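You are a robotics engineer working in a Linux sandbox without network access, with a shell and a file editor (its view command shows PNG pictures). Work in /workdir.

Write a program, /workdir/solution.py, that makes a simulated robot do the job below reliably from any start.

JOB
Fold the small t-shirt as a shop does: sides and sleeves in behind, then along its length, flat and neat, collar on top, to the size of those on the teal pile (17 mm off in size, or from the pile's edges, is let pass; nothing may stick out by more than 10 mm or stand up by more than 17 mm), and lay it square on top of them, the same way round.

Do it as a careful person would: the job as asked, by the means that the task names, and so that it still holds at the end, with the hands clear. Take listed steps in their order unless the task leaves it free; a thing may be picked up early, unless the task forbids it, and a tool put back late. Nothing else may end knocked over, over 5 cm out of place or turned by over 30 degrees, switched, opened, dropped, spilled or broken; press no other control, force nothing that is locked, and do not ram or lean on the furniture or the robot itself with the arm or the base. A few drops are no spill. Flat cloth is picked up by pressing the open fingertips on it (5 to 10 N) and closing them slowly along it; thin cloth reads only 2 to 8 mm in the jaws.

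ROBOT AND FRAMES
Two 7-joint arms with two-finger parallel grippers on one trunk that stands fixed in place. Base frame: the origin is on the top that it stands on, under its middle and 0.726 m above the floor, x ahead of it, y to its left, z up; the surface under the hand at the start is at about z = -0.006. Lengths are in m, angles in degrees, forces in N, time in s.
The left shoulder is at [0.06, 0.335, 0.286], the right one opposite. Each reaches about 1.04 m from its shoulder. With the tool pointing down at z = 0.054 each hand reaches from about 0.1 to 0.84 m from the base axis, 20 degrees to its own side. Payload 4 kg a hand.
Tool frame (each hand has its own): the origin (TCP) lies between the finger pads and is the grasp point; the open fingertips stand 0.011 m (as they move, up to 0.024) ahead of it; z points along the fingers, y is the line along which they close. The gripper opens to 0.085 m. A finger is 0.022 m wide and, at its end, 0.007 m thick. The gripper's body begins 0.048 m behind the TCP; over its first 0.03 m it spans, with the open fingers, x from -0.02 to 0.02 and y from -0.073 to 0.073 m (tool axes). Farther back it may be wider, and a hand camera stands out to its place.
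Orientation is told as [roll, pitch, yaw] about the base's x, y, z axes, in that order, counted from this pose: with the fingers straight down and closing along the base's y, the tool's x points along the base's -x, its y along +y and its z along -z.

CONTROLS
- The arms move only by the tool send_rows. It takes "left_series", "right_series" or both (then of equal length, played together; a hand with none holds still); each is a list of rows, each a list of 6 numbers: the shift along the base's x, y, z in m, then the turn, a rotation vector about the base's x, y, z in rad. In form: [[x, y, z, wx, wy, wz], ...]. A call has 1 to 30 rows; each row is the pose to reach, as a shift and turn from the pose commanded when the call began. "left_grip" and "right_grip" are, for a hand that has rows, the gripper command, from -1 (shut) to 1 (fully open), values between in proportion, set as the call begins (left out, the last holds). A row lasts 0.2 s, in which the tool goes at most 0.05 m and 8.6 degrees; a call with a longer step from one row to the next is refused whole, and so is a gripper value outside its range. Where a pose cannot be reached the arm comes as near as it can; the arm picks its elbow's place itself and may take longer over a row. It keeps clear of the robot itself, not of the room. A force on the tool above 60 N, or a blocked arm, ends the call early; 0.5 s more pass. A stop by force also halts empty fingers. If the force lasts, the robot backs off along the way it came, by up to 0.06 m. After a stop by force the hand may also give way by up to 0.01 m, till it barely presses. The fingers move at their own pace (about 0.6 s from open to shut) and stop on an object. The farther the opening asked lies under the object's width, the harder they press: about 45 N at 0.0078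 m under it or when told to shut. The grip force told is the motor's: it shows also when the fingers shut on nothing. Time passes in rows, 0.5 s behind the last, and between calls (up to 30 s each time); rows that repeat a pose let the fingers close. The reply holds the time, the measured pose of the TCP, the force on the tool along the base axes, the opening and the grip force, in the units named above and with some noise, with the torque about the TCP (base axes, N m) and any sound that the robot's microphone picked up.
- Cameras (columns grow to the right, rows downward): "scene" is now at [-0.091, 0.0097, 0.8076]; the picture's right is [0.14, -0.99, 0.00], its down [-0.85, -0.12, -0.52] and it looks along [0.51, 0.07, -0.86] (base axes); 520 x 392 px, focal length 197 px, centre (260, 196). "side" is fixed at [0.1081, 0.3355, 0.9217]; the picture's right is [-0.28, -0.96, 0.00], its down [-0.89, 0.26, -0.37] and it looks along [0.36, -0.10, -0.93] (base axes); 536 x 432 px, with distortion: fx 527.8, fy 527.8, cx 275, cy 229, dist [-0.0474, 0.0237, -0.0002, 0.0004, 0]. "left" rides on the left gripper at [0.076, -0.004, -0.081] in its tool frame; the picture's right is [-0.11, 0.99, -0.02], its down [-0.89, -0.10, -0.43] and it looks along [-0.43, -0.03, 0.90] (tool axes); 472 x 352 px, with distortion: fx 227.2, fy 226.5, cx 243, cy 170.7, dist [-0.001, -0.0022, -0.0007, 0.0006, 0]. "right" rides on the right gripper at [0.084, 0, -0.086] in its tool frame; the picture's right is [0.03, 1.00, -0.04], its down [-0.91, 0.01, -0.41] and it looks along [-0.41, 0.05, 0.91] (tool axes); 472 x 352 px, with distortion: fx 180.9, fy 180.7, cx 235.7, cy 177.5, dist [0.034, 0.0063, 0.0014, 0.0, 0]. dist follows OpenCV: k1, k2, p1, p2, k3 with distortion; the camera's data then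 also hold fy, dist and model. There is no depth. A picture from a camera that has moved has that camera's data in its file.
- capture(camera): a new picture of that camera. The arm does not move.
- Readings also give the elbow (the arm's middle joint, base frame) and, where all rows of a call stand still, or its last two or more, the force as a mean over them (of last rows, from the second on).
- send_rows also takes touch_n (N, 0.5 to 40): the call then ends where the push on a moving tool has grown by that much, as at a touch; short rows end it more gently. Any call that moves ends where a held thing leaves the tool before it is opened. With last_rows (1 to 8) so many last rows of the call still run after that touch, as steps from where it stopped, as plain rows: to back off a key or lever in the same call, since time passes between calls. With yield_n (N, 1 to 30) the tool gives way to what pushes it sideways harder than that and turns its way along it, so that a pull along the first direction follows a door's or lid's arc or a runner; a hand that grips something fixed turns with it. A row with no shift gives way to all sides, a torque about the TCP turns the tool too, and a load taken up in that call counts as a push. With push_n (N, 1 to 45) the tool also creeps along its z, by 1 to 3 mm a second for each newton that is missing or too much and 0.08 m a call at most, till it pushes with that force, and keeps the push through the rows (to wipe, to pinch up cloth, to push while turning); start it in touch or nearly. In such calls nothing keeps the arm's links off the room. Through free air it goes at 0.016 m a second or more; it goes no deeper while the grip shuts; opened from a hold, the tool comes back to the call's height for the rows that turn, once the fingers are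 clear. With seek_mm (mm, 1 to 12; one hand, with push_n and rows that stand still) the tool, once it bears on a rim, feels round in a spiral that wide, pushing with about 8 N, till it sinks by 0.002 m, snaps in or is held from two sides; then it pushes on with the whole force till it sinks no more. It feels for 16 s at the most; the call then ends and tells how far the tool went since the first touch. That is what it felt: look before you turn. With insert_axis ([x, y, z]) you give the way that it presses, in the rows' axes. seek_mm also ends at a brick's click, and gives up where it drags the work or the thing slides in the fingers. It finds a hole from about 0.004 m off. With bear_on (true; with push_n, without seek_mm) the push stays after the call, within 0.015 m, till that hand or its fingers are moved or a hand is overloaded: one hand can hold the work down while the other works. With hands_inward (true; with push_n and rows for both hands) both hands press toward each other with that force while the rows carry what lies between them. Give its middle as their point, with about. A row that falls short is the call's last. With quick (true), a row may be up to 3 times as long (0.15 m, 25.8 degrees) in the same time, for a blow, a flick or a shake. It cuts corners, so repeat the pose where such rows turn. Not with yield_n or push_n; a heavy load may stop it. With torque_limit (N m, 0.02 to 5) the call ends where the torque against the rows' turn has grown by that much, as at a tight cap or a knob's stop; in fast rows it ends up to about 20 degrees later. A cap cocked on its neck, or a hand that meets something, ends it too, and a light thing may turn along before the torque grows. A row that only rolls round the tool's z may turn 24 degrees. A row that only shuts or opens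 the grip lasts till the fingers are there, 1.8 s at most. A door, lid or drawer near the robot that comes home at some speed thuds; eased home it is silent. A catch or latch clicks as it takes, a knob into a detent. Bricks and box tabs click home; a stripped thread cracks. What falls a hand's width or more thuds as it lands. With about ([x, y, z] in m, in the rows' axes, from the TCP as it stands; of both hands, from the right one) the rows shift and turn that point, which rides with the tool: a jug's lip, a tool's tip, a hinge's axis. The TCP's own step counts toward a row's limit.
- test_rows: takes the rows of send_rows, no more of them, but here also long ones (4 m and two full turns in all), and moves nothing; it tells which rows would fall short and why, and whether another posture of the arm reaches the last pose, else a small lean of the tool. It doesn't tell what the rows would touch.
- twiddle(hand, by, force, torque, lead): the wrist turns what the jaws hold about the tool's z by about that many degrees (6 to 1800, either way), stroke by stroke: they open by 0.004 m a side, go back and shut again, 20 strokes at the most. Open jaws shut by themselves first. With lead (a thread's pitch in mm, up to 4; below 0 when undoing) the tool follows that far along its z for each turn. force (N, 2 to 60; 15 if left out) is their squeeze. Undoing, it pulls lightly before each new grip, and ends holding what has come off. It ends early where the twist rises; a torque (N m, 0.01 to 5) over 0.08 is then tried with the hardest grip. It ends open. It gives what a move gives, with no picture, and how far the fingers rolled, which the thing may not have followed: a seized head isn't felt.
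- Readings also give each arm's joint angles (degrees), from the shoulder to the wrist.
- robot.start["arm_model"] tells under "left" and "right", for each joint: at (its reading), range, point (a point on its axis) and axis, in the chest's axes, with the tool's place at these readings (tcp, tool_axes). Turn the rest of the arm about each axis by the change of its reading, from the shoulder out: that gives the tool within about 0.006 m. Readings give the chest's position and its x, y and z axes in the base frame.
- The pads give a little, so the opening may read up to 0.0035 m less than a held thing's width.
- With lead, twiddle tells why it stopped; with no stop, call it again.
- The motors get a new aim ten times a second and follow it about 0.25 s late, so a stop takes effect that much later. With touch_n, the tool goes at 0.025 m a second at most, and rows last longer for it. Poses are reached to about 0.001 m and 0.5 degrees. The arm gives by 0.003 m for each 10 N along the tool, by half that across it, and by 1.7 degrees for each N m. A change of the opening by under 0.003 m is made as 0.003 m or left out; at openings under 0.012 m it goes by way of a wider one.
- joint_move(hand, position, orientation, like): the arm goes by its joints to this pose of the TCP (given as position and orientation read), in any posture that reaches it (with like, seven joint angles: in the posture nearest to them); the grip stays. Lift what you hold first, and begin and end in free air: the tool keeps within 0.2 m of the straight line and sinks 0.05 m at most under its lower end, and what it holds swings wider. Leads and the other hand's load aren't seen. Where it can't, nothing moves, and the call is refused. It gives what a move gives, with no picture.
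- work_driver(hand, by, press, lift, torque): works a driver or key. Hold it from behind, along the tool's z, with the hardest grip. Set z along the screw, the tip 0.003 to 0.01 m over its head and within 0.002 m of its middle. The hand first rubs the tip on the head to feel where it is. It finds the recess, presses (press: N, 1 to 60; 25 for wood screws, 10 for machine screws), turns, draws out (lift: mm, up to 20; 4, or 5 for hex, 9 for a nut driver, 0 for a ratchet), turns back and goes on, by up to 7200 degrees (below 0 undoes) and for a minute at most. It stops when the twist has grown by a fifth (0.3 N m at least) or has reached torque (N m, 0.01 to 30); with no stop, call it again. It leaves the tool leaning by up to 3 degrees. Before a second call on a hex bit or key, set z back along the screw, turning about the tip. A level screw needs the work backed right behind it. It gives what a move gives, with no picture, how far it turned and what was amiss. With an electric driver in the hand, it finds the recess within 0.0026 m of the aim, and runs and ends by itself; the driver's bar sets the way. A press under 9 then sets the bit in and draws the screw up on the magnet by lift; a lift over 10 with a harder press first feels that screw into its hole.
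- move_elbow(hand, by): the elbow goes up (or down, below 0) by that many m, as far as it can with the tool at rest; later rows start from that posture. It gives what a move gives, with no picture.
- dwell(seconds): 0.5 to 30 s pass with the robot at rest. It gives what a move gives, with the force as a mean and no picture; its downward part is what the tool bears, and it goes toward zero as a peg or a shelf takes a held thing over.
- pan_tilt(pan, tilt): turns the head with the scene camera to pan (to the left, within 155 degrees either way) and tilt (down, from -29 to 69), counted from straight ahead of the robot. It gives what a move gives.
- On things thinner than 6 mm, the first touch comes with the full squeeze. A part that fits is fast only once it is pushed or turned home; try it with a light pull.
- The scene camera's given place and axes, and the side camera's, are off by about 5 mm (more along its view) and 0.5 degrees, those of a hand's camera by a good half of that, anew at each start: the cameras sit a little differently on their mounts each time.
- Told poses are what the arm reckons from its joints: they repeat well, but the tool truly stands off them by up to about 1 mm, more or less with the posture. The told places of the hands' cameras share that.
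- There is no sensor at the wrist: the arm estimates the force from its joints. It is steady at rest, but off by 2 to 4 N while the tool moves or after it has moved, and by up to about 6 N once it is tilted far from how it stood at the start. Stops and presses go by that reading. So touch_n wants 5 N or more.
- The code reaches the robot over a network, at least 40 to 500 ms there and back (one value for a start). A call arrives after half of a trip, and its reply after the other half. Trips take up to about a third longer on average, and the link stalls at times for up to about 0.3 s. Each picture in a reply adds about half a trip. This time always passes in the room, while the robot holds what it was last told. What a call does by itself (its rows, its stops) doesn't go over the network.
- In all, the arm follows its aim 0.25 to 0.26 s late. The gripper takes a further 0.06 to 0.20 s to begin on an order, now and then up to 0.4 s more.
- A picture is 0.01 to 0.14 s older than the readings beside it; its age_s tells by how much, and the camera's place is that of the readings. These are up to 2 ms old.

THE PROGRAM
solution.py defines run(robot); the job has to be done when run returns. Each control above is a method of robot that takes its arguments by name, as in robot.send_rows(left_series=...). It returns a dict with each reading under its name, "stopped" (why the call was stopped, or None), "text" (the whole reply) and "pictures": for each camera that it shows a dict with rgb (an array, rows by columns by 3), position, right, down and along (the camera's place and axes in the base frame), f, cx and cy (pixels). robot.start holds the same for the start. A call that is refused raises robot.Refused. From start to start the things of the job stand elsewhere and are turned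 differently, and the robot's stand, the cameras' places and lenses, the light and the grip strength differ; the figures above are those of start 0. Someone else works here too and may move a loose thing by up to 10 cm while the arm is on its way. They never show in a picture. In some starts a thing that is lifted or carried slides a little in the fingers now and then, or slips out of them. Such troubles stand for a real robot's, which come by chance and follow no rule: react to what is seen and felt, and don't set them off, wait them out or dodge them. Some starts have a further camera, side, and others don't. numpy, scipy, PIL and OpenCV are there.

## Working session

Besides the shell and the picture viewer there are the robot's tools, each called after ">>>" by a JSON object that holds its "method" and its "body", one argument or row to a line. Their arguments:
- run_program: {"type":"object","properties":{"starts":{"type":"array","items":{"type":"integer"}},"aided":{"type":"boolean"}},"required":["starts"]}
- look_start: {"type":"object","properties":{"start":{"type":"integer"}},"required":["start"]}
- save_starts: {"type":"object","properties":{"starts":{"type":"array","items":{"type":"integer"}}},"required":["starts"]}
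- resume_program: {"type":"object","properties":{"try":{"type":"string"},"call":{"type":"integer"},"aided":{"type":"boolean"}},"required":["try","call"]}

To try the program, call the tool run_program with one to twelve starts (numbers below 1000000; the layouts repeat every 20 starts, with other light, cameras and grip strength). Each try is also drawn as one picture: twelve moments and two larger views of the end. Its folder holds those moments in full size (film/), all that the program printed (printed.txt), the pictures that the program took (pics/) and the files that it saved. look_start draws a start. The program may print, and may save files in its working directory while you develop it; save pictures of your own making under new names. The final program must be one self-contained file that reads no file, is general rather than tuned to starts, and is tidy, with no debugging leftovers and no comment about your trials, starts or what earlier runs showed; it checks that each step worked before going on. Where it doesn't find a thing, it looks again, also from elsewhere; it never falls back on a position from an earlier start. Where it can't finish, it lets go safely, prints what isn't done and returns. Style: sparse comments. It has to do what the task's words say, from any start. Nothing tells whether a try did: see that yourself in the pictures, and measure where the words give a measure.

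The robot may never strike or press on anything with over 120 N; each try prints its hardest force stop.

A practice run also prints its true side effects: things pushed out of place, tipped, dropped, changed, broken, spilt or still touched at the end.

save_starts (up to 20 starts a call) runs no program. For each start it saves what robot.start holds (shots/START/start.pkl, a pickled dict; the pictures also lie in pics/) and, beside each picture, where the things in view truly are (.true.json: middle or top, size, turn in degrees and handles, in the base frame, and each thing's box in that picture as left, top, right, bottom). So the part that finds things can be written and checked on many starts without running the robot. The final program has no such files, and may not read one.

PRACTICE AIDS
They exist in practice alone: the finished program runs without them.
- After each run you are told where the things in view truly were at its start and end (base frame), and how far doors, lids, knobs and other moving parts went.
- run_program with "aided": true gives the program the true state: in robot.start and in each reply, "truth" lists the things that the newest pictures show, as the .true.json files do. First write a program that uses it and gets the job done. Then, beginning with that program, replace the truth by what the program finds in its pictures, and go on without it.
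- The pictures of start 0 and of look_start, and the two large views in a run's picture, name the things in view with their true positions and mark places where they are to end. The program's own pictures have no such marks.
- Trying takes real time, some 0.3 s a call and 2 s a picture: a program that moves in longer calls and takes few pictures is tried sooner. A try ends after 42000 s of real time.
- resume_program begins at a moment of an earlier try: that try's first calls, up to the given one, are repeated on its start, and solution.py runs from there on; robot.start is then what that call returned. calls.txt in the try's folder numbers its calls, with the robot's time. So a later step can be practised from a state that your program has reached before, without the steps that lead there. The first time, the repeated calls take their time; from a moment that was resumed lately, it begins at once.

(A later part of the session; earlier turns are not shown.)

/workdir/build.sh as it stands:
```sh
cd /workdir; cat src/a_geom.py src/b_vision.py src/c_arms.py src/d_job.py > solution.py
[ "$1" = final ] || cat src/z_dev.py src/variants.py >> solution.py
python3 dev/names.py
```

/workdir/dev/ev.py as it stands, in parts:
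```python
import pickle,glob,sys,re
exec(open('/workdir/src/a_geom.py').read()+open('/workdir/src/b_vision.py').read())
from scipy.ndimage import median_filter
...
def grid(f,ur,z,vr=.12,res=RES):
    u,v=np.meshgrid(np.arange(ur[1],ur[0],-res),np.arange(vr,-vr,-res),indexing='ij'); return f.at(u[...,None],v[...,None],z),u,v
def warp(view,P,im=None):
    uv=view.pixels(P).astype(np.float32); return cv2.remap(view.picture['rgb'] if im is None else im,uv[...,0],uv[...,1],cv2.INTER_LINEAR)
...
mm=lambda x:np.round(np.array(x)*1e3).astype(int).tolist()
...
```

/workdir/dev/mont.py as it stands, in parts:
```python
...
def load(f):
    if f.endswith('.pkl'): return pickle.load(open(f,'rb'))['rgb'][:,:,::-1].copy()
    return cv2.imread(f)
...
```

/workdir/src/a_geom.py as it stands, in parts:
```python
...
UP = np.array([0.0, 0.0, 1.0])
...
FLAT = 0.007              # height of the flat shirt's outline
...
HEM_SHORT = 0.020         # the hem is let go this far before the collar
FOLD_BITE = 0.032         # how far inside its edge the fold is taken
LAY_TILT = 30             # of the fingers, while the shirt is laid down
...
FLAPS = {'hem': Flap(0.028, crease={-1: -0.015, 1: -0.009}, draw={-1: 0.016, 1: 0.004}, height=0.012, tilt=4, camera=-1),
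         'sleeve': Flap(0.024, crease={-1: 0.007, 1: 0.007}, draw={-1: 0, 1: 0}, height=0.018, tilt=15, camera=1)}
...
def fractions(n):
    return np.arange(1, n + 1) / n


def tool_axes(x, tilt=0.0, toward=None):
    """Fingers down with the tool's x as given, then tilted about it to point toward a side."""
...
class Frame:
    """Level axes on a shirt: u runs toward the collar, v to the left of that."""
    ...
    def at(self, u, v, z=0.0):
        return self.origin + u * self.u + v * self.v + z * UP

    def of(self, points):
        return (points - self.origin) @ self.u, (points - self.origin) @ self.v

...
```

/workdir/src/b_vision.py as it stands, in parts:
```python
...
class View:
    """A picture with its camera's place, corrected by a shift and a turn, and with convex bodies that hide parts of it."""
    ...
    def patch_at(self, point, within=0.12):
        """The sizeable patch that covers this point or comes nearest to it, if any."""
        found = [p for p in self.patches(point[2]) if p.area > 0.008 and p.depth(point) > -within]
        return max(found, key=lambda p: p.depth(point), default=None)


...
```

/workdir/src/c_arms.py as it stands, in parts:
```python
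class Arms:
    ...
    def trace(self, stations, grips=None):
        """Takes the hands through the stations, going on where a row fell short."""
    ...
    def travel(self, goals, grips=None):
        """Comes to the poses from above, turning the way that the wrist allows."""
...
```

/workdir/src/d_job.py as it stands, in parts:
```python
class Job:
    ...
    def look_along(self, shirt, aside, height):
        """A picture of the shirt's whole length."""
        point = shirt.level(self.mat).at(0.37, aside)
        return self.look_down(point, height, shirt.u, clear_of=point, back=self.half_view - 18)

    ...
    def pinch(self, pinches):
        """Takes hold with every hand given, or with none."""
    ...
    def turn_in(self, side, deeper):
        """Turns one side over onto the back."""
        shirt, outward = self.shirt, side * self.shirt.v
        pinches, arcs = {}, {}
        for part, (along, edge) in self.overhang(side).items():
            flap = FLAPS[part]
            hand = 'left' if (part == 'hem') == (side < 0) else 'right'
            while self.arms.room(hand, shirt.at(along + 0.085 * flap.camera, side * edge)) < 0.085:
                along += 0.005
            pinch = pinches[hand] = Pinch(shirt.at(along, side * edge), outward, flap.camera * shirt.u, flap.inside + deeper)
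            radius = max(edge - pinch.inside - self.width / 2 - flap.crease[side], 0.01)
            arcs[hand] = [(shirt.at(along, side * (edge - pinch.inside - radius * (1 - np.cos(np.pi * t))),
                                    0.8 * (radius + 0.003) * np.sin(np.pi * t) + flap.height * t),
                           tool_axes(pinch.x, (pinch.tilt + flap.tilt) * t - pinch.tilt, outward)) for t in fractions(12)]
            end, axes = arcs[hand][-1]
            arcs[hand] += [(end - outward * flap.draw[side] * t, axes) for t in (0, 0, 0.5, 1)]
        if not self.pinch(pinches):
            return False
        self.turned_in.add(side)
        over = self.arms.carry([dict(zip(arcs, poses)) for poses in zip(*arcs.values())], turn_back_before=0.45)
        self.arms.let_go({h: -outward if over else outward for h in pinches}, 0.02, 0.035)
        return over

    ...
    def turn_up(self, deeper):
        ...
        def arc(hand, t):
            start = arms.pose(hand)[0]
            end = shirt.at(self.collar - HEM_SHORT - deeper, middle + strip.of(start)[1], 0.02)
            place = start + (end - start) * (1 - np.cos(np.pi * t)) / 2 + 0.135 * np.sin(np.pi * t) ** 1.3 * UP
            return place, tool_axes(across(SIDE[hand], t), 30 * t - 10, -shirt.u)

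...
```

```bash
cd /workdir && cat dev/hm.py | head -20; python3 dev/hm.py 020,021,022 | cut -c1-220; cat dev/hu.py | head -20; python3 dev/hu.py 022 | cut -c1-250
```

```text
src=open('/workdir/dev/ev.py').read(); exec(src[:src.index('cols=[]')])
for d in sorted(sum([glob.glob(f'/workdir/runs/{r}_start*') for r in sys.argv[1].split(',')],[])):
    S=[pickle.load(open(f,'rb')) for f in sorted(glob.glob(d+'/c[0-9]*.pkl'))]; out=[]
    for s in S:
        t=[t for t in s[2] or [] if t['name']=='small t-shirt']
        if t and 'find_bundle' in s[3]:
            t=t[0]; c=np.array(t['centre']); p=View(s[0],s[1]).patch_at(c); f,w,l=folded_frame(p,unit(np.array(t['neck'])-c))
            g=lambda p:mm(f.of(np.array(p)))
            out.append('w%d neck%s hem%s%s'%(w*1e3,g(t['neck']),g(t['own_corners'][0]),g(t['own_corners'][1])))
    print(d[14:17]+d[23:],' | '.join(out))
02022 w178 neck[207, 0] hem[229, -13][223, 20] | w178 neck[199, 0] hem[214, -20][211, 23]
02033 w177 neck[209, -3] hem[231, -10][230, 16] | w173 neck[188, -7] hem[208, -17][209, 12]
02036 w179 neck[210, -8] hem[235, -18][230, 16] | w174 neck[195, -11] hem[218, -23][213, 15]
02038 w180 neck[212, -4] hem[224, -7][228, 20] | w179 neck[199, -5] hem[210, -7][212, 21]
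02041 w178 neck[209, -1] hem[232, -16][226, 19] | w177 neck[197, -2] hem[217, -21][209, 20]
02045 w174 neck[212, -6] hem[235, -19][230, 21] | w172 neck[195, -8] hem[214, -24][207, 21]
02048 w174 neck[213, -5] hem[228, -12][226, 11] | w173 neck[194, -10] hem[209, -15][207, 6]
02059 
02120 
02130 
02142 w164 neck[206, -1] hem[225, 5][219, 7] | w166 neck[200, -2] hem[212, -1][211, 3]
02145 w170 neck[209, -20] hem[223, 4][203, 19] | w169 neck[197, -25] hem[203, 3][191, 14]
02147 w166 neck[207, -2] hem[228, 7][204, 27] | w168 neck[190, -8] hem[208, -3][189, 22]
02155 w166 neck[207, 8] hem[228, 5][210, 19] | w164 neck[196, 4] hem[211, 0][200, 12]
02159 w166 neck[206, -4] hem[225, 8][219, -13] | w168 neck[196, -5] hem[213, 3][207, -12]
02161 w168 neck[206, 6] hem[228, -6][222, -4] | w169 neck[196, 4] hem[214, -10][211, -7]
02220 w168 neck[211, -4] hem[222, -9][220, 19] | w168 neck[195, -12] hem[203, -18][200, 11]
02229 w185 neck[208, 1] hem[224, -15][227, 20] | w179 neck[195, -3] hem[209, -20][213, 16]
02230 w176 neck[216, 6] hem[206, -1][224, 14] | w173 neck[205, -1] hem[196, -10][212, 9]
02231 w180 neck[211, -7] hem[227, -22][222, 19] | w178 neck[200, -5] hem[210, -26][210, 25]
02234 w174 neck[212, -3] hem[226, -16][218, 17] | w173 neck[196, -8] hem[208, -21][200, 12]
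02243 w175 neck[213, -5] hem[226, -14][223, 13] | w174 neck[184, -9] hem[196, -18][195, 7]
02245 w173 neck[209, -8] hem[223, -21][220, 1] | w174 neck[199, -10] hem[208, -27][203, 1]
02246 w181 neck[212, -3] hem[227, -19][224, 18] | w178 neck[199, -2] hem[210, -22][208, 23]
02265 w178 neck[213, -6] hem[227, -14][221, 19] | w180 neck[201, -11] hem[211, -23][206, 17]
src=open('/workdir/dev/ev.py').read(); exec(src[:src.index('cols=[]')])
for d in sorted(sum([glob.glob(f'/workdir/runs/{r}*') for r in sys.argv[1].split(',')],[])):
    J=pickle.load(open(d+'/job.pk','rb')); S=[pickle.load(open(f,'rb')) for f in sorted(glob.glob(d+'/c[0-9]*.pkl'))]
    if 'bundle' not in J: continue
    sv=[s for s in S if 'survey' in s[3]]; T=lambda s:[t for t in s[2] if t['name']=='small t-shirt'][0]
    C=np.array(T(sv[0])['own_corners']); sh=Frame(np.r_[(C[0]+C[1])[:2]/2,J['mat']],np.cross(C[1]-C[0]+C[2]-C[3],UP)); out=[]; my=Frame(*J['shirt'][1:])
    for l in open(d+'/log.txt'):
        m=re.match(r'\[(\d+)\] t=\S+ (\S+) (\w) p=(\[.*?\]) o=(\[.*?\]) F=(\[.*?\]) w=(\S+) g=(\S+)',l)
        if m and 'turn_up' in m.group(2) and float(m.group(7))<.011:
            tip=np.array(eval(m.group(4)))+TIP*(Rot.from_euler('xyz',eval(m.group(5)),degrees=True).as_matrix()@TOOL_DOWN)[:,2]; out.append('%d,%d'%tuple(mm(sh.of(tip))))
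    b=T([s for s in S if 'fold_length/find_bundle' in s[3]][-1]); e=T(S[-1]); pile=Frame(*J['pile'][1:])
    print(d[14:17]+d[23:],'my',mm(sh.of(my.at(J['collar'],0))),*out,'hem',mm(sh.of(np.array(b['own_corners'][:2]))[0]),'neck',mm(sh.of(np.array(b['neck']))),'end hem-neck',mm(pile.of(np.array(e['own_corners'][:2]))[0]-pile.of(np.array(e['neck']))[0]))
02220 my [443, 0] 15,42 19,-53 423,49 424,-47 hem [442, 439] neck [431, 1] end hem-neck [-16, -10]
02229 my [447, -1] 17,53 21,-57 428,53 428,-58 hem [447, 450] neck [431, -1] end hem-neck [2, -3]
02230 my [447, -2] 14,52 14,-41 427,49 427,-45 hem [418, 437] neck [428, 0] end hem-neck [-18, -31]
02231 my [446, 1] 13,53 19,-58 425,61 425,-52 hem [447, 442] neck [431, -1] end hem-neck [-31, -24]
02234 my [446, 0] 17,47 22,-55 427,53 426,-51 hem [446, 437] neck [431, 0] end hem-neck [-5, -12]
02243 my [443, 1] 16,61 16,-48 423,57 424,-50 hem [443, 441] neck [430, -1] end hem-neck [-8, -2]
02245 my [444, 1] 18,47 20,-54 424,53 424,-49 hem [446, 441] neck [431, -1] end hem-neck [-16, -9]
02246 my [447, -2] 19,52 20,-57 428,55 428,-55 hem [448, 444] neck [432, -2] end hem-neck [-11, -15]
02265 my [446, -1] 14,57 16,-56 427,58 427,-56 hem [446, 440] neck [432, -5] end hem-neck [-19, -18]
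```

```bash
cd /workdir && cat dev/sv.py; python3 dev/sv.py 022 | cut -c1-250; ls runs/020_start22 | head -40 | tr '\n' ' '; for r in 016 019 020 021; do f=$(ls -d runs/${r}_start* | head -1); grep -h -A2 "^FLAPS" $f/*.py 2>/dev/null | cut -c1-220; done
```

```text
src=open('/workdir/dev/ev.py').read(); exec(src[:src.index('cols=[]')])
cols=[]
for d in sorted(sum([glob.glob(f'/workdir/runs/{r}*') for r in sys.argv[1].split(',')],[])):
    J=pickle.load(open(d+'/job.pk','rb')); S=[pickle.load(open(f,'rb')) for f in sorted(glob.glob(d+'/c[0-9]*.pkl'))]
    sv=[s for a,s in zip(S,S[1:]) if 'survey' in s[3] and 'survey' not in a[3]]
    if len(sv)<3: continue
    T=lambda s:[t for t in s[2] if t['name']=='small t-shirt'][0]
    C=np.array(T(sv[0])['own_corners']); sh=Frame(np.r_[(C[0]+C[1])[:2]/2,J['mat']],np.cross(C[1]-C[0]+C[2]-C[3],UP)); out=[]
    for l in open(d+'/log.txt'):
        m=re.match(r'\[(\d+)\] t=\S+ (\S+) (\w) p=(\[.*?\]) o=(\[.*?\]) F=(\[.*?\]) w=(\S+) g=(\S+)',l)
        if m and 'turn_in' in m.group(2) and float(m.group(7))<.011:
            tip=np.array(eval(m.group(4)))+TIP*(Rot.from_euler('xyz',eval(m.group(5)),degrees=True).as_matrix()@TOOL_DOWN)[:,2]; out.append('%d,%d'%tuple(mm(sh.of(tip))))
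    u,v=sh.of(View(sv[2][0],sv[2][1]).patch_at(sh.at(.2,0,FLAT)).edge); w=lambda a,s:np.median(s*v[(abs(u-a)<.015)&(s*v>.03)])
    print(d[14:17]+d[23:],' '.join(out),'| R',mm([w(a,-1) for a in(.03,.22,.38)]),'L',mm([w(a,1) for a in(.03,.22,.38)]),*['top%d slR%s'%((T(s)['top_z']-J['mat'])*1e3,mm(sh.of(np.array(T(s)['own_corners'][3])))) for s in sv[1:3]])
    im=np.vstack([warp(View(s[0],s[1]),grid(sh,(a,.47),.008).__getitem__(0)) for s,a in zip(sv[1:3],(.18,-.02))]); cv2.putText(im,d[23:],(3,18),0,.6,(255,255,0),2); cols.append(im)
cv2.imwrite('/workdir/b.png',np.hstack(cols)[:,:,::-1])
02220 18,-142 337,-227 17,1 335,32 336,228 16,140 337,-34 17,13 | R [83, 85, 86] L [74, 81, 90] top21 slR[336, 61] top32 slR[335, 60]
02229 19,-140 339,-229 19,3 338,32 339,227 19,140 339,-35 19,16 | R [86, 89, 94] L [85, 92, 88] top25 slR[341, 58] top28 slR[339, 46]
02230 17,-144 337,-231 17,6 338,31 339,228 19,139 337,-36 17,18 | R [71, 78, 81] L [82, 87, 86] top23 slR[338, 73] top26 slR[334, 50]
02231 19,-140 338,-228 18,-1 336,32 340,228 18,140 342,-32 18,15 | R [89, 84, 81] L [83, 92, 91] top22 slR[331, 69] top25 slR[330, 55]
02234 21,-139 338,-228 20,2 337,32 341,228 20,141 341,-32 20,17 | R [84, 84, 86] L [79, 88, 89] top26 slR[336, 59] top25 slR[334, 55]
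02243 17,-141 337,-228 16,5 337,34 338,228 16,141 339,-32 16,18 | R [77, 82, 85] L [90, 95, 91] top26 slR[343, 52] top25 slR[342, 47]
02245 21,-139 339,-226 20,0 336,31 335,227 19,139 337,-32 20,15 | R [84, 86, 86] L [75, 80, 90] top35 slR[327, 47] top39 slR[329, 44]
02246 19,-141 339,-230 19,1 338,31 338,227 18,138 338,-36 19,15 | R [87, 86, 87] L [83, 89, 87] top25 slR[334, 65] top26 slR[332, 50]
02265 21,-146 20,-142 338,-229 20,3 339,31 342,223 20,137 340,-30 18,19 | R [86, 86, 88] L [88, 92, 90] top25 slR[335, 57] top33 slR[334, 49]
c002.pkl c004.pkl c010.pkl c012.pkl c014.pkl c016.pkl c020.pkl c029.pkl c031.pkl c040.pkl c042.pkl c051.pkl c053.pkl c062.pkl c064.pkl c067.pkl c073.pkl c075.pkl c081.pkl c088.pkl c090.pkl c092.pkl calls.txt film film.png job.pk log.txt pics printed.txt solution.py start.pk FLAPS = {'hem': Flap(inside=0.028, crease=-0.0115, height=0.012, tilt=4, camera=-1),
         'sleeve': Flap(inside=0.024, crease=0.007, height=0.018, tilt=15, camera=1)}

FLAPS = {'hem': Flap(inside=0.028, crease={-1: -0.017, 1: -0.009}, height=0.012, tilt=4, camera=-1),
         'sleeve': Flap(inside=0.024, crease={-1: 0.008, 1: 0.007}, height=0.018, tilt=15, camera=1)}

FLAPS = {'hem': Flap(inside=0.028, crease={-1: -0.021, 1: -0.009}, height=0.012, tilt=4, camera=-1),
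         'sleeve': Flap(inside=0.024, crease={-1: 0.008, 1: 0.007}, height=0.018, tilt=15, camera=1)}

FLAPS = {'hem': Flap(inside=0.028, crease={-1: -0.026, 1: -0.017}, height=0.012, tilt=4, camera=-1),
         'sleeve': Flap(inside=0.024, crease={-1: 0.012, 1: 0.008}, height=0.018, tilt=15, camera=1)}
```

View /workdir/b.png

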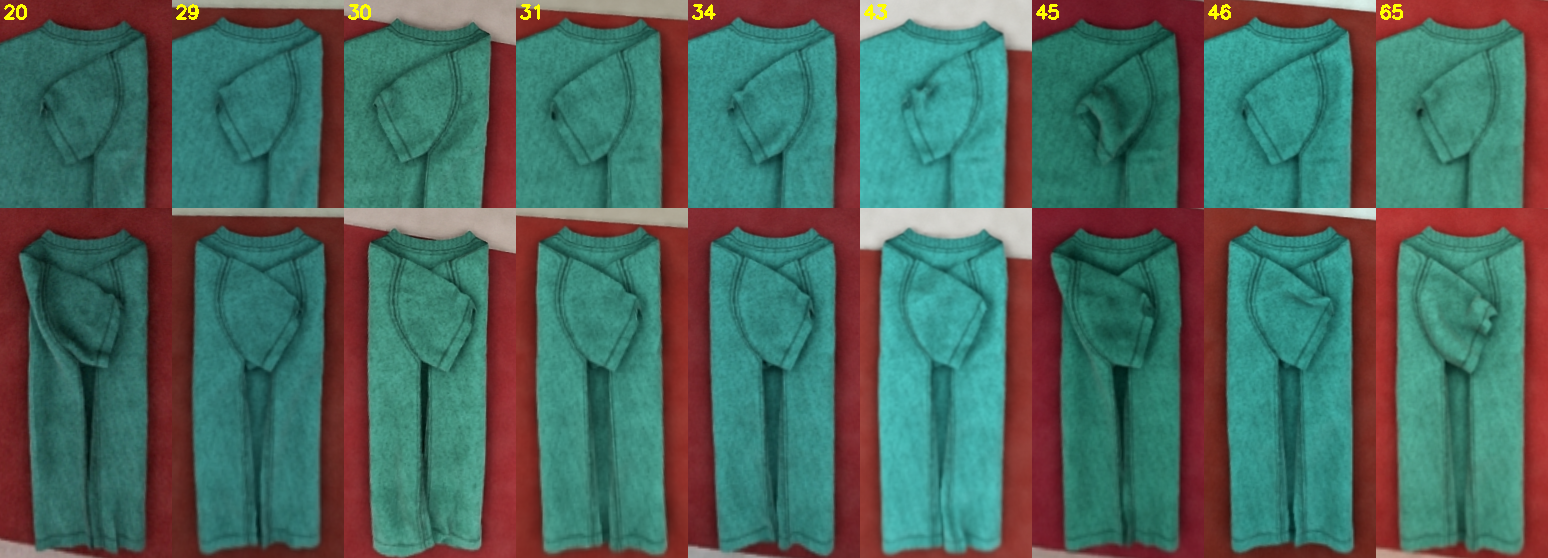

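```bash
cd /workdir && for s in 20 45; do grep -n "SNAP" runs/022_start$s/log.txt | grep -E "survey" | tail -2 | cut -c1-100; done; sed -n '1,3p;54,60p' runs/022_start20/calls.txt | cut -c1-150; cat > src/variants.py <<'E'
def press(job, spots, x, low, width=0.05):
    sh, axes = job.shirt, tool_axes(x)
    job.arms.travel({'right': (sh.at(*spots[0], 0.07), axes)}, {'right': width})
    job.arms.trace([{'right': (sh.at(*spot, z), axes)} for spot in spots for z in (0.055, 0.035, 0.02, low, low, 0.03, 0.055)])
def exp1(job):
    job.look_along(job.shirt, 0, 0.37)
    press(job, [(u, 0.055) for u in (0.12, 0.21, 0.30, 0.37)], -job.shirt.v, 0.012)
    job.look_along(job.shirt, 0, 0.37)
    press(job, [(u, 0.075) for u in (0.12, 0.21, 0.30, 0.37)], -job.shirt.v, 0.008)
    job.look_along(job.shirt, 0, 0.37)
    raise ValueError('end')
VARIANTS = {s: {'FROM': '022_start%d' % s, 'DO': 'exp1(job)'} for s in (20, 45)}
E
sh build.sh
```

```text
69:[46] SNAP right fold_sides/survey/look_along/look_down/look [0.429, 0.106, 0.006] 0.031
71:[48] SNAP right fold_sides/survey/look [0.429, 0.106, 0.006] 0.031
71:[47] SNAP right fold_sides/survey/look_along/look_down/look [0.422, 0.06, 0.01] 0.041
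73:[49] SNAP right fold_sides/survey/look [0.422, 0.06, 0.01] 0.041
1 7.0 s send_rows
2 7.9 s send_rows
3 8.1 s capture
54 117.5 s send_rows
55 118.9 s send_rows
56 123.7 s send_rows
57 124.7 s send_rows
58 126.4 s send_rows
59 130.1 s send_rows
60 130.3 s capture
undefined set() unused {'sys', 'exp1', '__getattr__'}
```

>>> {"method": "resume_program", "body": {
  "try": "022_start20",
  "call": 48,
  "aided": true
}}

```text
start 20: the program ran to its end; ended at 141 s after 13 calls; force stops 0; side effects: none; picture: runs/023_start20/film.png
truly, at the start (base frame, m): small t-shirt middle [0.431, 0.106, 0.0], its own corners (two of the hem, then the upper outer ends) [[0.255, -0.119, 0.0], [0.162, 0.201, 0.0], [0.47, 0.38, 0.001], [0.611, -0.104, 0.001]], the middle of its top edge [0.625, 0.163, 0.0], 100% lying open; easter banner middle [0.387, 0.481, 0.067], turned -72.0 degrees; dark red mat middle [0.438, 0.126, -0.004], turned -85.0 degrees; banner block middle [0.379, 0.507, 0.006], turned -72.0 degrees; plaster lamb middle [0.25, 0.495, 0.034], turned -160.0 degrees; folded t-shirt middle [0.398, -0.35, 0.024]; checked napkin middle [0.544, 0.618, 0.005], its own corners [[0.436, 0.724, -0.005], [0.464, 0.51, -0.005], [0.65, 0.5, -0.005], [0.615, 0.733, -0.005]], 48% lying open
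truly, at the end (base frame, m): small t-shirt middle [0.429, 0.106, 0.005], its own corners (two of the hem, then the upper outer ends) [[0.216, 0.022, 0.009], [0.214, 0.038, 0.016], [0.553, 0.099, 0.017], [0.514, 0.194, 0.01]], the middle of its top edge [0.621, 0.162, 0.0], 49% lying open; easter banner middle [0.387, 0.481, 0.067], turned -72.0 degrees; banner block middle [0.379, 0.507, 0.006], turned -72.0 degrees; dark red mat middle [0.438, 0.126, -0.004], turned -85.0 degrees; plaster lamb middle [0.25, 0.495, 0.034], turned -160.0 degrees; checked napkin middle [0.544, 0.618, 0.005], its own corners [[0.436, 0.724, -0.005], [0.464, 0.51, -0.005], [0.65, 0.5, -0.005], [0.615, 0.733, -0.005]], 48% lying open; square basket middle [0.28, 0.69, 0.009], turned -85.0 degrees
FAILED ['x'] ValueError('end')
```

>>> {"method": "resume_program", "body": {
  "try": "022_start45",
  "call": 49,
  "aided": true
}}

```text
start 45: the program ran to its end; ended at 128 s after 13 calls; force stops 0; side effects: none; picture: runs/024_start45/film.png
truly, at the start (base frame, m): small t-shirt middle [0.424, 0.062, 0.004], its own corners (two of the hem, then the upper outer ends) [[0.203, -0.119, 0.003], [0.183, 0.214, 0.004], [0.523, 0.321, 0.004], [0.554, -0.183, 0.004]], the middle of its top edge [0.626, 0.074, 0.003], 100% lying open; easter banner middle [0.461, 0.403, 0.07], turned -87.0 degrees; dark red mat middle [0.42, 0.036, -0.001], turned -94.0 degrees; banner block middle [0.46, 0.431, 0.009], turned -87.0 degrees; folded t-shirt middle [0.391, -0.432, 0.027]; plaster lamb middle [0.292, 0.433, 0.037], turned 169.0 degrees; folded t-shirt middle [0.397, -0.427, 0.007]
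truly, at the end (base frame, m): small t-shirt middle [0.422, 0.061, 0.009], its own corners (two of the hem, then the upper outer ends) [[0.198, 0.03, 0.014], [0.197, 0.044, 0.017], [0.542, 0.027, 0.023], [0.52, 0.11, 0.01]], the middle of its top edge [0.623, 0.073, 0.003], 49% lying open; easter banner middle [0.461, 0.403, 0.07], turned -87.0 degrees; banner block middle [0.46, 0.431, 0.009], turned -87.0 degrees; plaster lamb middle [0.292, 0.433, 0.037], turned 169.0 degrees; dark red mat middle [0.42, 0.036, -0.001], turned -94.0 degrees; square basket middle [0.381, 0.603, 0.012], turned -93.0 degrees; checked napkin middle [0.615, 0.5, 0.009], its own corners [[0.526, 0.623, -0.002], [0.517, 0.407, -0.002], [0.699, 0.366, -0.002], [0.704, 0.601, -0.002]], 48% lying open
FAILED ['x'] ValueError('end')
```

```bash
cd /workdir && cat > dev/ex.py <<'E'
src=open('/workdir/dev/ev.py').read(); exec(src[:src.index('cols=[]')])
cols=[]
for d in sorted(sum([glob.glob(f'/workdir/runs/{r}*') for r in sys.argv[1].split(',')],[])):
    J=pickle.load(open(d+'/job.pk','rb')); sh=Frame(*J['shirt'][1:])
    for f in sorted(glob.glob(d+'/c[0-9]*.pkl')):
        s=pickle.load(open(f,'rb')); t=[t for t in s[2] if t['name']=='small t-shirt'][0]; V=View(s[0],s[1])
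        u,v=sh.of(V.patch_at(sh.at(.3,0,FLAT)).edge); w=lambda a,s:np.median(np.r_[s*v[(abs(u-a)<.01)&(s*v>.03)],0])
        print(f[14:],'R',mm([w(a,-1) for a in(.03,.22,.33,.40)]),'L',mm([w(a,1) for a in(.03,.22,.33,.40)]),'top',mm(t['top_z']-J['mat']))
        cols.append(warp(V,grid(sh,(-.02,.47),.008)[0]))
cv2.imwrite('/workdir/b.png',np.hstack(cols)[:,:,::-1])
E
python3 dev/ex.py 023,024
```

```text
023_start20/c002.pkl R [80, 84, 86, 86] L [76, 82, 80, 92] top 33
023_start20/c007.pkl R [80, 84, 86, 86] L [76, 83, 82, 92] top 27
023_start20/c012.pkl R [80, 84, 86, 86] L [76, 85, 84, 93] top 25
024_start45/c002.pkl R [82, 85, 86, 83] L [78, 82, 79, 93] top 39
024_start45/c007.pkl R [82, 85, 86, 84] L [78, 82, 79, 92] top 33
024_start45/c012.pkl R [82, 85, 87, 84] L [79, 82, 82, 91] top 30
```

View /workdir/b.png

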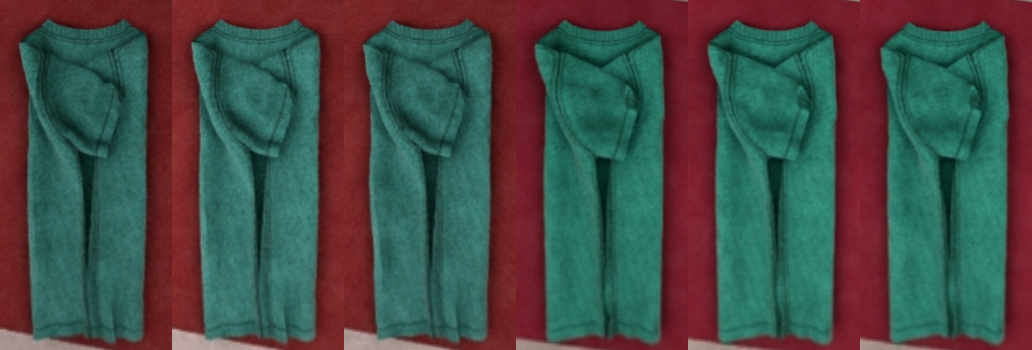

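```bash
cd /workdir && cat > dev/pl.py <<'E'
src=open('/workdir/dev/ev.py').read(); exec(src[:src.index('cols=[]')])
cols=[]
for d in sorted(sum([glob.glob(f'/workdir/runs/{r}*') for r in sys.argv[1].split(',')],[])):
    J=pickle.load(open(d+'/job.pk','rb')); S=[pickle.load(open(f,'rb')) for f in sorted(glob.glob(d+'/c[0-9]*.pkl'))]
    if 'bundle' not in J: continue
    sv=[s for s in S if 'survey' in s[3]]; sh=Frame(*J['shirt'][1:]); s=sv[-2] if len(sv)>=6 else sv[-1]
    im=warp(View(s[0],s[1]),grid(sh,(-.02,.47),.008,res=.002)[0]); cv2.putText(im,d[15:17]+'/'+d[23:],(3,12),0,.45,(255,255,0),1); cols.append(im)
n=(len(cols)+1)//2; cols+=[cols[0]*0]*(2*n-len(cols))
cv2.imwrite('/workdir/b.png',np.vstack([np.hstack(cols[:n]),np.hstack(cols[n:])])[:,:,::-1])
E
python3 dev/pl.py 016,019,020,021
```

```text
(no output)
```

View /workdir/b.png

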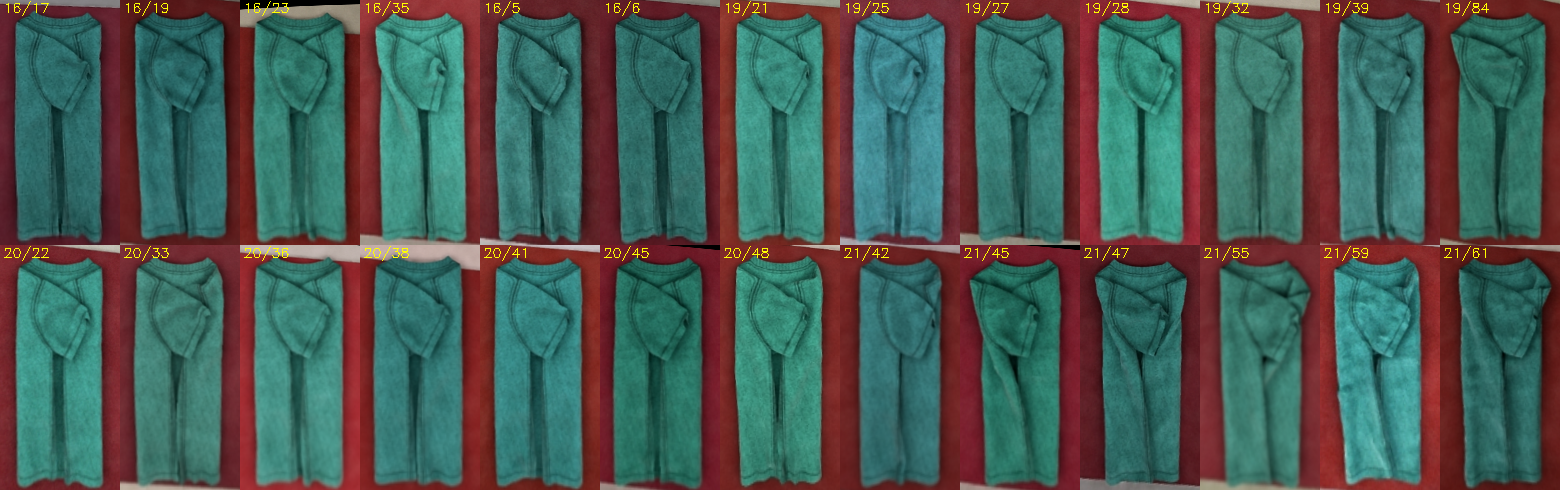

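```bash
cd /workdir && python3 - <<'E'
p='src/d_job.py'; s=open(p).read()
s=s.replace("""        pinches, arcs = {}, {}
""","""        pinches, arcs = {}, {}
        taper = (FLAPS['sleeve'].crease[side] - FLAPS['hem'].crease[side]) / (0.72 * self.collar)
""")
s=s.replace("""            arcs[hand] = [(shirt.at(along, side * (edge - pinch.inside - radius * (1 - np.cos(np.pi * t))),
                                    0.8 * (radius + 0.003) * np.sin(np.pi * t) + flap.height * t),
                           tool_axes(pinch.x, (pinch.tilt + flap.tilt) * t - pinch.tilt, outward)) for t in fractions(12)]
""","""            start, inward = pinch.point - pinch.inside * outward, MIRROR * taper * shirt.u - outward
            arcs[hand] = [(start + radius * (1 - np.cos(np.pi * t)) * inward + (0.8 * (radius + 0.003) * np.sin(np.pi * t) + flap.height * t) * UP,
                           tool_axes(pinch.x, (pinch.tilt + flap.tilt) * t - pinch.tilt, outward)) for t in fractions(12)]
""")
s=s.replace("middle + strip.of(start)[1], 0.02)","middle + HEM_ASIDE + strip.of(start)[1], 0.02)")
open(p,'w').write(s)
p='src/a_geom.py'; s=open(p).read()
s=s.replace("FOLD_BITE =","HEM_ASIDE = 0.004         # and this far toward the side that was folded last\nMIRROR = 1\nFOLD_BITE =")
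open(p,'w').write(s)
E
cat > src/variants.py <<'E'
def fl(hr, hl, sr, sl, dr=0, dl=0, ds=0):
    return {'hem': FLAPS['hem']._replace(crease={-1: hr / 1e3, 1: hl / 1e3}, draw={-1: dr / 1e3, 1: dl / 1e3}),
            'sleeve': FLAPS['sleeve']._replace(crease={-1: sr / 1e3, 1: sl / 1e3}, draw={-1: ds / 1e3, 1: ds / 1e3})}
VARIANTS = {**{s: {'FLAPS': fl(-26, -17, 12, 8)} for s in (47, 55, 61)},
            **{s: {'FLAPS': fl(-21, -12, 8, 7)} for s in (20, 84, 33, 48, 45)}}
E
sed -i "s/print('==',d.split('start')\[1\],log.split('\\\\n')\[0\]\[4:\]/print('==',d.split('start')[1],log.split('\\\\n')[0][4:24]/" dev/ev.py; sh build.sh && sh dev/all.sh 20 45 | tail -3
```

```text
undefined set() unused {'__getattr__', 'sys'}
20 227 5 [-2, -1] [-9, -2] 25 []
45 237 5 [-1, 0] [0, -8] 25 ["84 stack/carry_over/carry ['fore-upper -14']", "86 stack/carry_over/carry ['fore-upper -15']"]
```

>>> {"method": "run_program", "body": {
  "starts": [47,55,61,20,84,33,48,45],
  "aided": true
}}

```text
start 47: the program ran to its end; ended at 258 s after 105 calls; force stops 0; side effects: none; picture: runs/025_start47/film.png
truly, at the start (base frame, m): small t-shirt middle [0.444, 0.017, -0.002], its own corners (two of the hem, then the upper outer ends) [[0.245, -0.188, -0.003], [0.186, 0.14, -0.002], [0.512, 0.286, -0.002], [0.601, -0.211, -0.002]], the middle of its top edge [0.643, 0.053, -0.003], 100% lying open; easter banner middle [0.415, 0.363, 0.065], turned -93.0 degrees; dark red mat middle [0.46, -0.01, -0.006], turned -84.0 degrees; folded t-shirt middle [0.406, -0.475, 0.021]; folded t-shirt middle [0.414, -0.478, 0.001]; banner block middle [0.416, 0.391, 0.004], turned -93.0 degrees; plaster lamb middle [0.278, 0.363, 0.032], turned -177.0 degrees
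truly, at the end (base frame, m): small t-shirt middle [0.403, -0.476, 0.037], its own corners (two of the hem, then the upper outer ends) [[0.485, -0.417, 0.033], [0.494, -0.455, 0.037], [0.425, -0.417, 0.04], [0.463, -0.497, 0.046]], the middle of its top edge [0.501, -0.432, 0.035], 26% lying open; folded t-shirt middle [0.402, -0.477, 0.017]; folded t-shirt middle [0.414, -0.478, 0.0]; easter banner middle [0.415, 0.363, 0.065], turned -93.0 degrees; banner block middle [0.416, 0.391, 0.004], turned -93.0 degrees; plaster lamb middle [0.278, 0.363, 0.032], turned -177.0 degrees; dark red mat middle [0.46, -0.01, -0.006], turned -84.0 degrees; checked napkin middle [0.574, 0.487, 0.003], its own corners [[0.467, 0.594, -0.008], [0.493, 0.38, -0.008], [0.678, 0.368, -0.008], [0.647, 0.601, -0.008]], 48% lying open; square basket middle [0.315, 0.55, 0.007], turned -76.0 degrees

start 55: the program ran to its end; ended at 237 s after 101 calls; force stops 0; side effects: none; picture: runs/025_start55/film.png
truly, at the start (base frame, m): small t-shirt middle [0.428, 0.056, 0.005], its own corners (two of the hem, then the upper outer ends) [[0.225, -0.145, 0.004], [0.173, 0.184, 0.005], [0.501, 0.324, 0.005], [0.581, -0.175, 0.006]], the middle of its top edge [0.628, 0.088, 0.004], 100% lying open; easter banner middle [0.408, 0.415, 0.072], turned -111.0 degrees; banner block middle [0.418, 0.44, 0.011], turned -111.0 degrees; checked napkin middle [0.571, 0.538, 0.01], its own corners [[0.47, 0.651, -0.001], [0.483, 0.436, -0.001], [0.667, 0.413, -0.001], [0.65, 0.647, -0.001]], 48% lying open; dark red mat middle [0.436, 0.06, 0.001], turned -86.0 degrees; folded t-shirt middle [0.507, -0.399, 0.028]; plaster lamb middle [0.263, 0.427, 0.039], turned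 -157.0 degrees; folded t-shirt middle [0.515, -0.396, 0.008]; square basket middle [0.328, 0.617, 0.014], turned -87.0 degrees
truly, at the end (base frame, m): small t-shirt middle [0.497, -0.409, 0.046], its own corners (two of the hem, then the upper outer ends) [[0.533, -0.335, 0.046], [0.566, -0.331, 0.042], [0.484, -0.333, 0.046], [0.565, -0.383, 0.052]], the middle of its top edge [0.546, -0.306, 0.041], 27% lying open; folded t-shirt middle [0.506, -0.4, 0.025]; folded t-shirt middle [0.515, -0.397, 0.008]; easter banner middle [0.408, 0.415, 0.072], turned -111.0 degrees; dark red mat middle [0.436, 0.06, 0.001], turned -86.0 degrees; banner block middle [0.418, 0.44, 0.011], turned -111.0 degrees; plaster lamb middle [0.263, 0.427, 0.039], turned -157.0 degrees; checked napkin middle [0.571, 0.538, 0.01], its own corners [[0.47, 0.651, -0.001], [0.483, 0.436, -0.001], [0.667, 0.413, -0.001], [0.65, 0.647, -0.001]], 48% lying open

start 61: the program ran to its end; ended at 233 s after 101 calls; force stops 0; side effects: none; picture: runs/025_start61/film.png
truly, at the start (base frame, m): small t-shirt middle [0.395, 0.033, 0.002], its own corners (two of the hem, then the upper outer ends) [[0.163, -0.134, 0.001], [0.163, 0.199, 0.002], [0.51, 0.285, 0.002], [0.509, -0.22, 0.002]], the middle of its top edge [0.598, 0.033, 0.001], 100% lying open; easter banner middle [0.454, 0.382, 0.068], turned -84.0 degrees; banner block middle [0.452, 0.41, 0.007], turned -84.0 degrees; dark red mat middle [0.37, 0.028, -0.003], turned -95.0 degrees; checked napkin middle [0.607, 0.498, 0.007], its own corners [[0.521, 0.622, -0.004], [0.509, 0.407, -0.004], [0.69, 0.363, -0.004], [0.699, 0.598, -0.004]], 48% lying open; plaster lamb middle [0.278, 0.435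, 0.035], turned 151.0 degrees; square basket middle [0.381, 0.613, 0.01], turned -94.0 degrees; folded t-shirt middle [0.28, -0.418, 0.025]; folded t-shirt middle [0.286, -0.424, 0.005]
truly, at the end (base frame, m): small t-shirt middle [0.27, -0.415, 0.041], its own corners (two of the hem, then the upper outer ends) [[0.361, -0.4, 0.041], [0.359, -0.447, 0.044], [0.33, -0.374, 0.042], [0.325, -0.466, 0.048]], the middle of its top edge [0.385, -0.422, 0.037], 27% lying open; folded t-shirt middle [0.277, -0.417, 0.022]; folded t-shirt middle [0.285, -0.424, 0.004]; easter banner middle [0.454, 0.382, 0.068], turned -84.0 degrees; banner block middle [0.452, 0.41, 0.007], turned -84.0 degrees; dark red mat middle [0.37, 0.028, -0.003], turned -95.0 degrees; plaster lamb middle [0.278, 0.435, 0.035], turned 151.0 degrees; checked napkin middle [0.607, 0.498, 0.007], its own corners [[0.521, 0.622, -0.004], [0.509, 0.407, -0.004], [0.69, 0.363, -0.004], [0.699, 0.598, -0.004]], 48% lying open

start 20: the program ran to its end; ended at 237 s after 104 calls; force stops 0; side effects: none; picture: runs/025_start20/film.png
truly, at the start (base frame, m): small t-shirt middle [0.431, 0.106, 0.0], its own corners (two of the hem, then the upper outer ends) [[0.255, -0.119, 0.0], [0.162, 0.201, 0.0], [0.47, 0.38, 0.001], [0.611, -0.104, 0.001]], the middle of its top edge [0.625, 0.163, 0.0], 100% lying open; easter banner middle [0.387, 0.481, 0.067], turned -72.0 degrees; dark red mat middle [0.438, 0.126, -0.004], turned -85.0 degrees; banner block middle [0.379, 0.507, 0.006], turned -72.0 degrees; plaster lamb middle [0.25, 0.495, 0.034], turned -160.0 degrees; folded t-shirt middle [0.398, -0.35, 0.024]; checked napkin middle [0.544, 0.618, 0.005], its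 own corners [[0.436, 0.724, -0.005], [0.464, 0.51, -0.005], [0.65, 0.5, -0.005], [0.615, 0.733, -0.005]], 48% lying open
truly, at the end (base frame, m): small t-shirt middle [0.396, -0.344, 0.04], its own corners (two of the hem, then the upper outer ends) [[0.484, -0.299, 0.038], [0.494, -0.346, 0.038], [0.431, -0.295, 0.038], [0.453, -0.379, 0.045]], the middle of its top edge [0.502, -0.305, 0.036], 27% lying open; folded t-shirt middle [0.397, -0.35, 0.021]; folded t-shirt middle [0.405, -0.354, 0.003]; dark red mat middle [0.438, 0.126, -0.004], turned -85.0 degrees; easter banner middle [0.387, 0.481, 0.067], turned -72.0 degrees; banner block middle [0.379, 0.507, 0.006], turned -72.0 degrees; plaster lamb middle [0.25, 0.495, 0.034], turned -160.0 degrees

start 84: the program ran to its end; ended at 235 s after 102 calls; force stops 0; side effects: none; picture: runs/025_start84/film.png
truly, at the start (base frame, m): small t-shirt middle [0.419, 0.006, -0.002], its own corners (two of the hem, then the upper outer ends) [[0.209, -0.186, -0.002], [0.169, 0.144, -0.002], [0.502, 0.271, -0.001], [0.563, -0.23, -0.001]], the middle of its top edge [0.62, 0.031, -0.002], 100% lying open; easter banner middle [0.422, 0.378, 0.065], turned -92.0 degrees; dark red mat middle [0.411, 0.017, -0.006], turned -95.0 degrees; banner block middle [0.423, 0.406, 0.004], turned -92.0 degrees; folded t-shirt middle [0.399, -0.413, 0.022]; folded t-shirt middle [0.404, -0.42, 0.002]; plaster lamb middle [0.295, 0.407, 0.032], turned -168.0 degrees
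truly, at the end (base frame, m): small t-shirt middle [0.39, -0.408, 0.04], its own corners (two of the hem, then the upper outer ends) [[0.492, -0.393, 0.036], [0.467, -0.449, 0.045], [0.44, -0.375, 0.04], [0.451, -0.447, 0.051]], the middle of its top edge [0.5, -0.415, 0.034], 26% lying open; folded t-shirt middle [0.397, -0.413, 0.02]; folded t-shirt middle [0.404, -0.42, 0.001]; easter banner middle [0.422, 0.378, 0.065], turned -92.0 degrees; banner block middle [0.423, 0.406, 0.004], turned -92.0 degrees; plaster lamb middle [0.295, 0.407, 0.032], turned -168.0 degrees; dark red mat middle [0.411, 0.017, -0.006], turned -95.0 degrees; checked napkin middle [0.612, 0.486, 0.003], its own corners [[0.521, 0.607, -0.007], [0.516, 0.391, -0.007], [0.698, 0.353, -0.007], [0.7, 0.588, -0.007]], 48% lying open

start 33: the program ran to its end; ended at 232 s after 103 calls; force stops 0; side effects: none; picture: runs/025_start33/film.png
truly, at the start (base frame, m): small t-shirt middle [0.452, 0.011, 0.006], its own corners (two of the hem, then the upper outer ends) [[0.225, -0.162, 0.005], [0.216, 0.171, 0.006], [0.56, 0.266, 0.006], [0.574, -0.238, 0.006]], the middle of its top edge [0.655, 0.016, 0.005], 100% lying open; easter banner middle [0.457, 0.389, 0.073], turned -97.0 degrees; dark red mat middle [0.458, 0.012, 0.002], turned -92.0 degrees; folded t-shirt middle [0.315, -0.413, 0.029]; banner block middle [0.46, 0.416, 0.012], turned -97.0 degrees; plaster lamb middle [0.342, 0.423, 0.04], turned 167.0 degrees; folded t-shirt middle [0.32, -0.42, 0.009]
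truly, at the end (base frame, m): small t-shirt middle [0.309, -0.409, 0.046], its own corners (two of the hem, then the upper outer ends) [[0.415, -0.414, 0.044], [0.4, -0.469, 0.043], [0.362, -0.364, 0.045], [0.341, -0.464, 0.053]], the middle of its top edge [0.417, -0.423, 0.045], 26% lying open; folded t-shirt middle [0.314, -0.413, 0.026]; folded t-shirt middle [0.32, -0.42, 0.009]; easter banner middle [0.457, 0.389, 0.073], turned -97.0 degrees; banner block middle [0.46, 0.416, 0.012], turned -97.0 degrees; plaster lamb middle [0.342, 0.423, 0.04], turned 167.0 degrees; dark red mat middle [0.458, 0.012, 0.002], turned -92.0 degrees; checked napkin middle [0.654, 0.481, 0.011], its own corners [[0.568, 0.605, 0.0], [0.555, 0.39, 0.0], [0.736, 0.346, 0.0], [0.746, 0.581, 0.0]], 48% lying open; square basket middle [0.423, 0.588, 0.015], turned -94.0 degrees

start 48: the program ran to its end; ended at 211 s after 103 calls; force stops 0; side effects: none; picture: runs/025_start48/film.png
truly, at the start (base frame, m): small t-shirt middle [0.432, 0.025, 0.003], its own corners (two of the hem, then the upper outer ends) [[0.215, -0.16, 0.003], [0.187, 0.171, 0.003], [0.525, 0.286, 0.004], [0.567, -0.217, 0.004]], the middle of its top edge [0.634, 0.042, 0.003], 100% lying open; easter banner middle [0.471, 0.405, 0.07], turned -75.0 degrees; banner block middle [0.464, 0.432, 0.009], turned -75.0 degrees; dark red mat middle [0.41, 0.043, -0.001], turned -92.0 degrees; plaster lamb middle [0.313, 0.433, 0.037], turned 175.0 degrees; checked napkin middle [0.634, 0.505, 0.008], its own corners [[0.545, 0.628, -0.003], [0.537, 0.412, -0.003], [0.718, 0.371, -0.003], [0.723, 0.606, -0.003]], 48% lying open; folded t-shirt middle [0.487, -0.421, 0.027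]; folded t-shirt middle [0.491, -0.428, 0.007]
truly, at the end (base frame, m): small t-shirt middle [0.482, -0.418, 0.044], its own corners (two of the hem, then the upper outer ends) [[0.587, -0.42, 0.042], [0.575, -0.474, 0.041], [0.54, -0.38, 0.043], [0.511, -0.481, 0.047]], the middle of its top edge [0.589, -0.441, 0.039], 26% lying open; folded t-shirt middle [0.485, -0.421, 0.024]; folded t-shirt middle [0.491, -0.428, 0.006]; easter banner middle [0.471, 0.405, 0.07], turned -75.0 degrees; dark red mat middle [0.41, 0.043, -0.001], turned -92.0 degrees; banner block middle [0.464, 0.432, 0.009], turned -75.0 degrees; plaster lamb middle [0.313, 0.433, 0.037], turned 175.0 degrees; checked napkin middle [0.634, 0.505, 0.008], its own corners [[0.545, 0.628, -0.003], [0.537, 0.412, -0.003], [0.718, 0.371, -0.003], [0.723, 0.606, -0.003]], 48% lying open

start 45: the program ran to its end; ended at 254 s after 112 calls; force stops 0; side effects: none; picture: runs/025_start45/film.png
truly, at the start (base frame, m): small t-shirt middle [0.424, 0.062, 0.004], its own corners (two of the hem, then the upper outer ends) [[0.203, -0.119, 0.003], [0.183, 0.214, 0.004], [0.523, 0.321, 0.004], [0.554, -0.183, 0.004]], the middle of its top edge [0.626, 0.074, 0.003], 100% lying open; easter banner middle [0.461, 0.403, 0.07], turned -87.0 degrees; dark red mat middle [0.42, 0.036, -0.001], turned -94.0 degrees; banner block middle [0.46, 0.431, 0.009], turned -87.0 degrees; folded t-shirt middle [0.391, -0.432, 0.027]; plaster lamb middle [0.292, 0.433, 0.037], turned 169.0 degrees; folded t-shirt middle [0.397, -0.427, 0.007]
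truly, at the end (base frame, m): small t-shirt middle [0.374, -0.445, 0.041], its own corners (two of the hem, then the upper outer ends) [[0.341, -0.337, 0.041], [0.411, -0.35, 0.039], [0.324, -0.393, 0.044], [0.421, -0.393, 0.044]], the middle of its top edge [0.365, -0.334, 0.039], 27% lying open; folded t-shirt middle [0.39, -0.435, 0.022]; folded t-shirt middle [0.397, -0.427, 0.006]; easter banner middle [0.461, 0.403, 0.07], turned -87.0 degrees; dark red mat middle [0.42, 0.036, -0.001], turned -94.0 degrees; banner block middle [0.46, 0.431, 0.009], turned -87.0 degrees; plaster lamb middle [0.292, 0.433, 0.037], turned 169.0 degrees; checked napkin middle [0.615, 0.5, 0.009], its own corners [[0.526, 0.623, -0.002], [0.517, 0.407, -0.002], [0.699, 0.366, -0.002], [0.704, 0.601, -0.002]], 48% lying open
INSPECT it hangs about 21 mm over an edge
```

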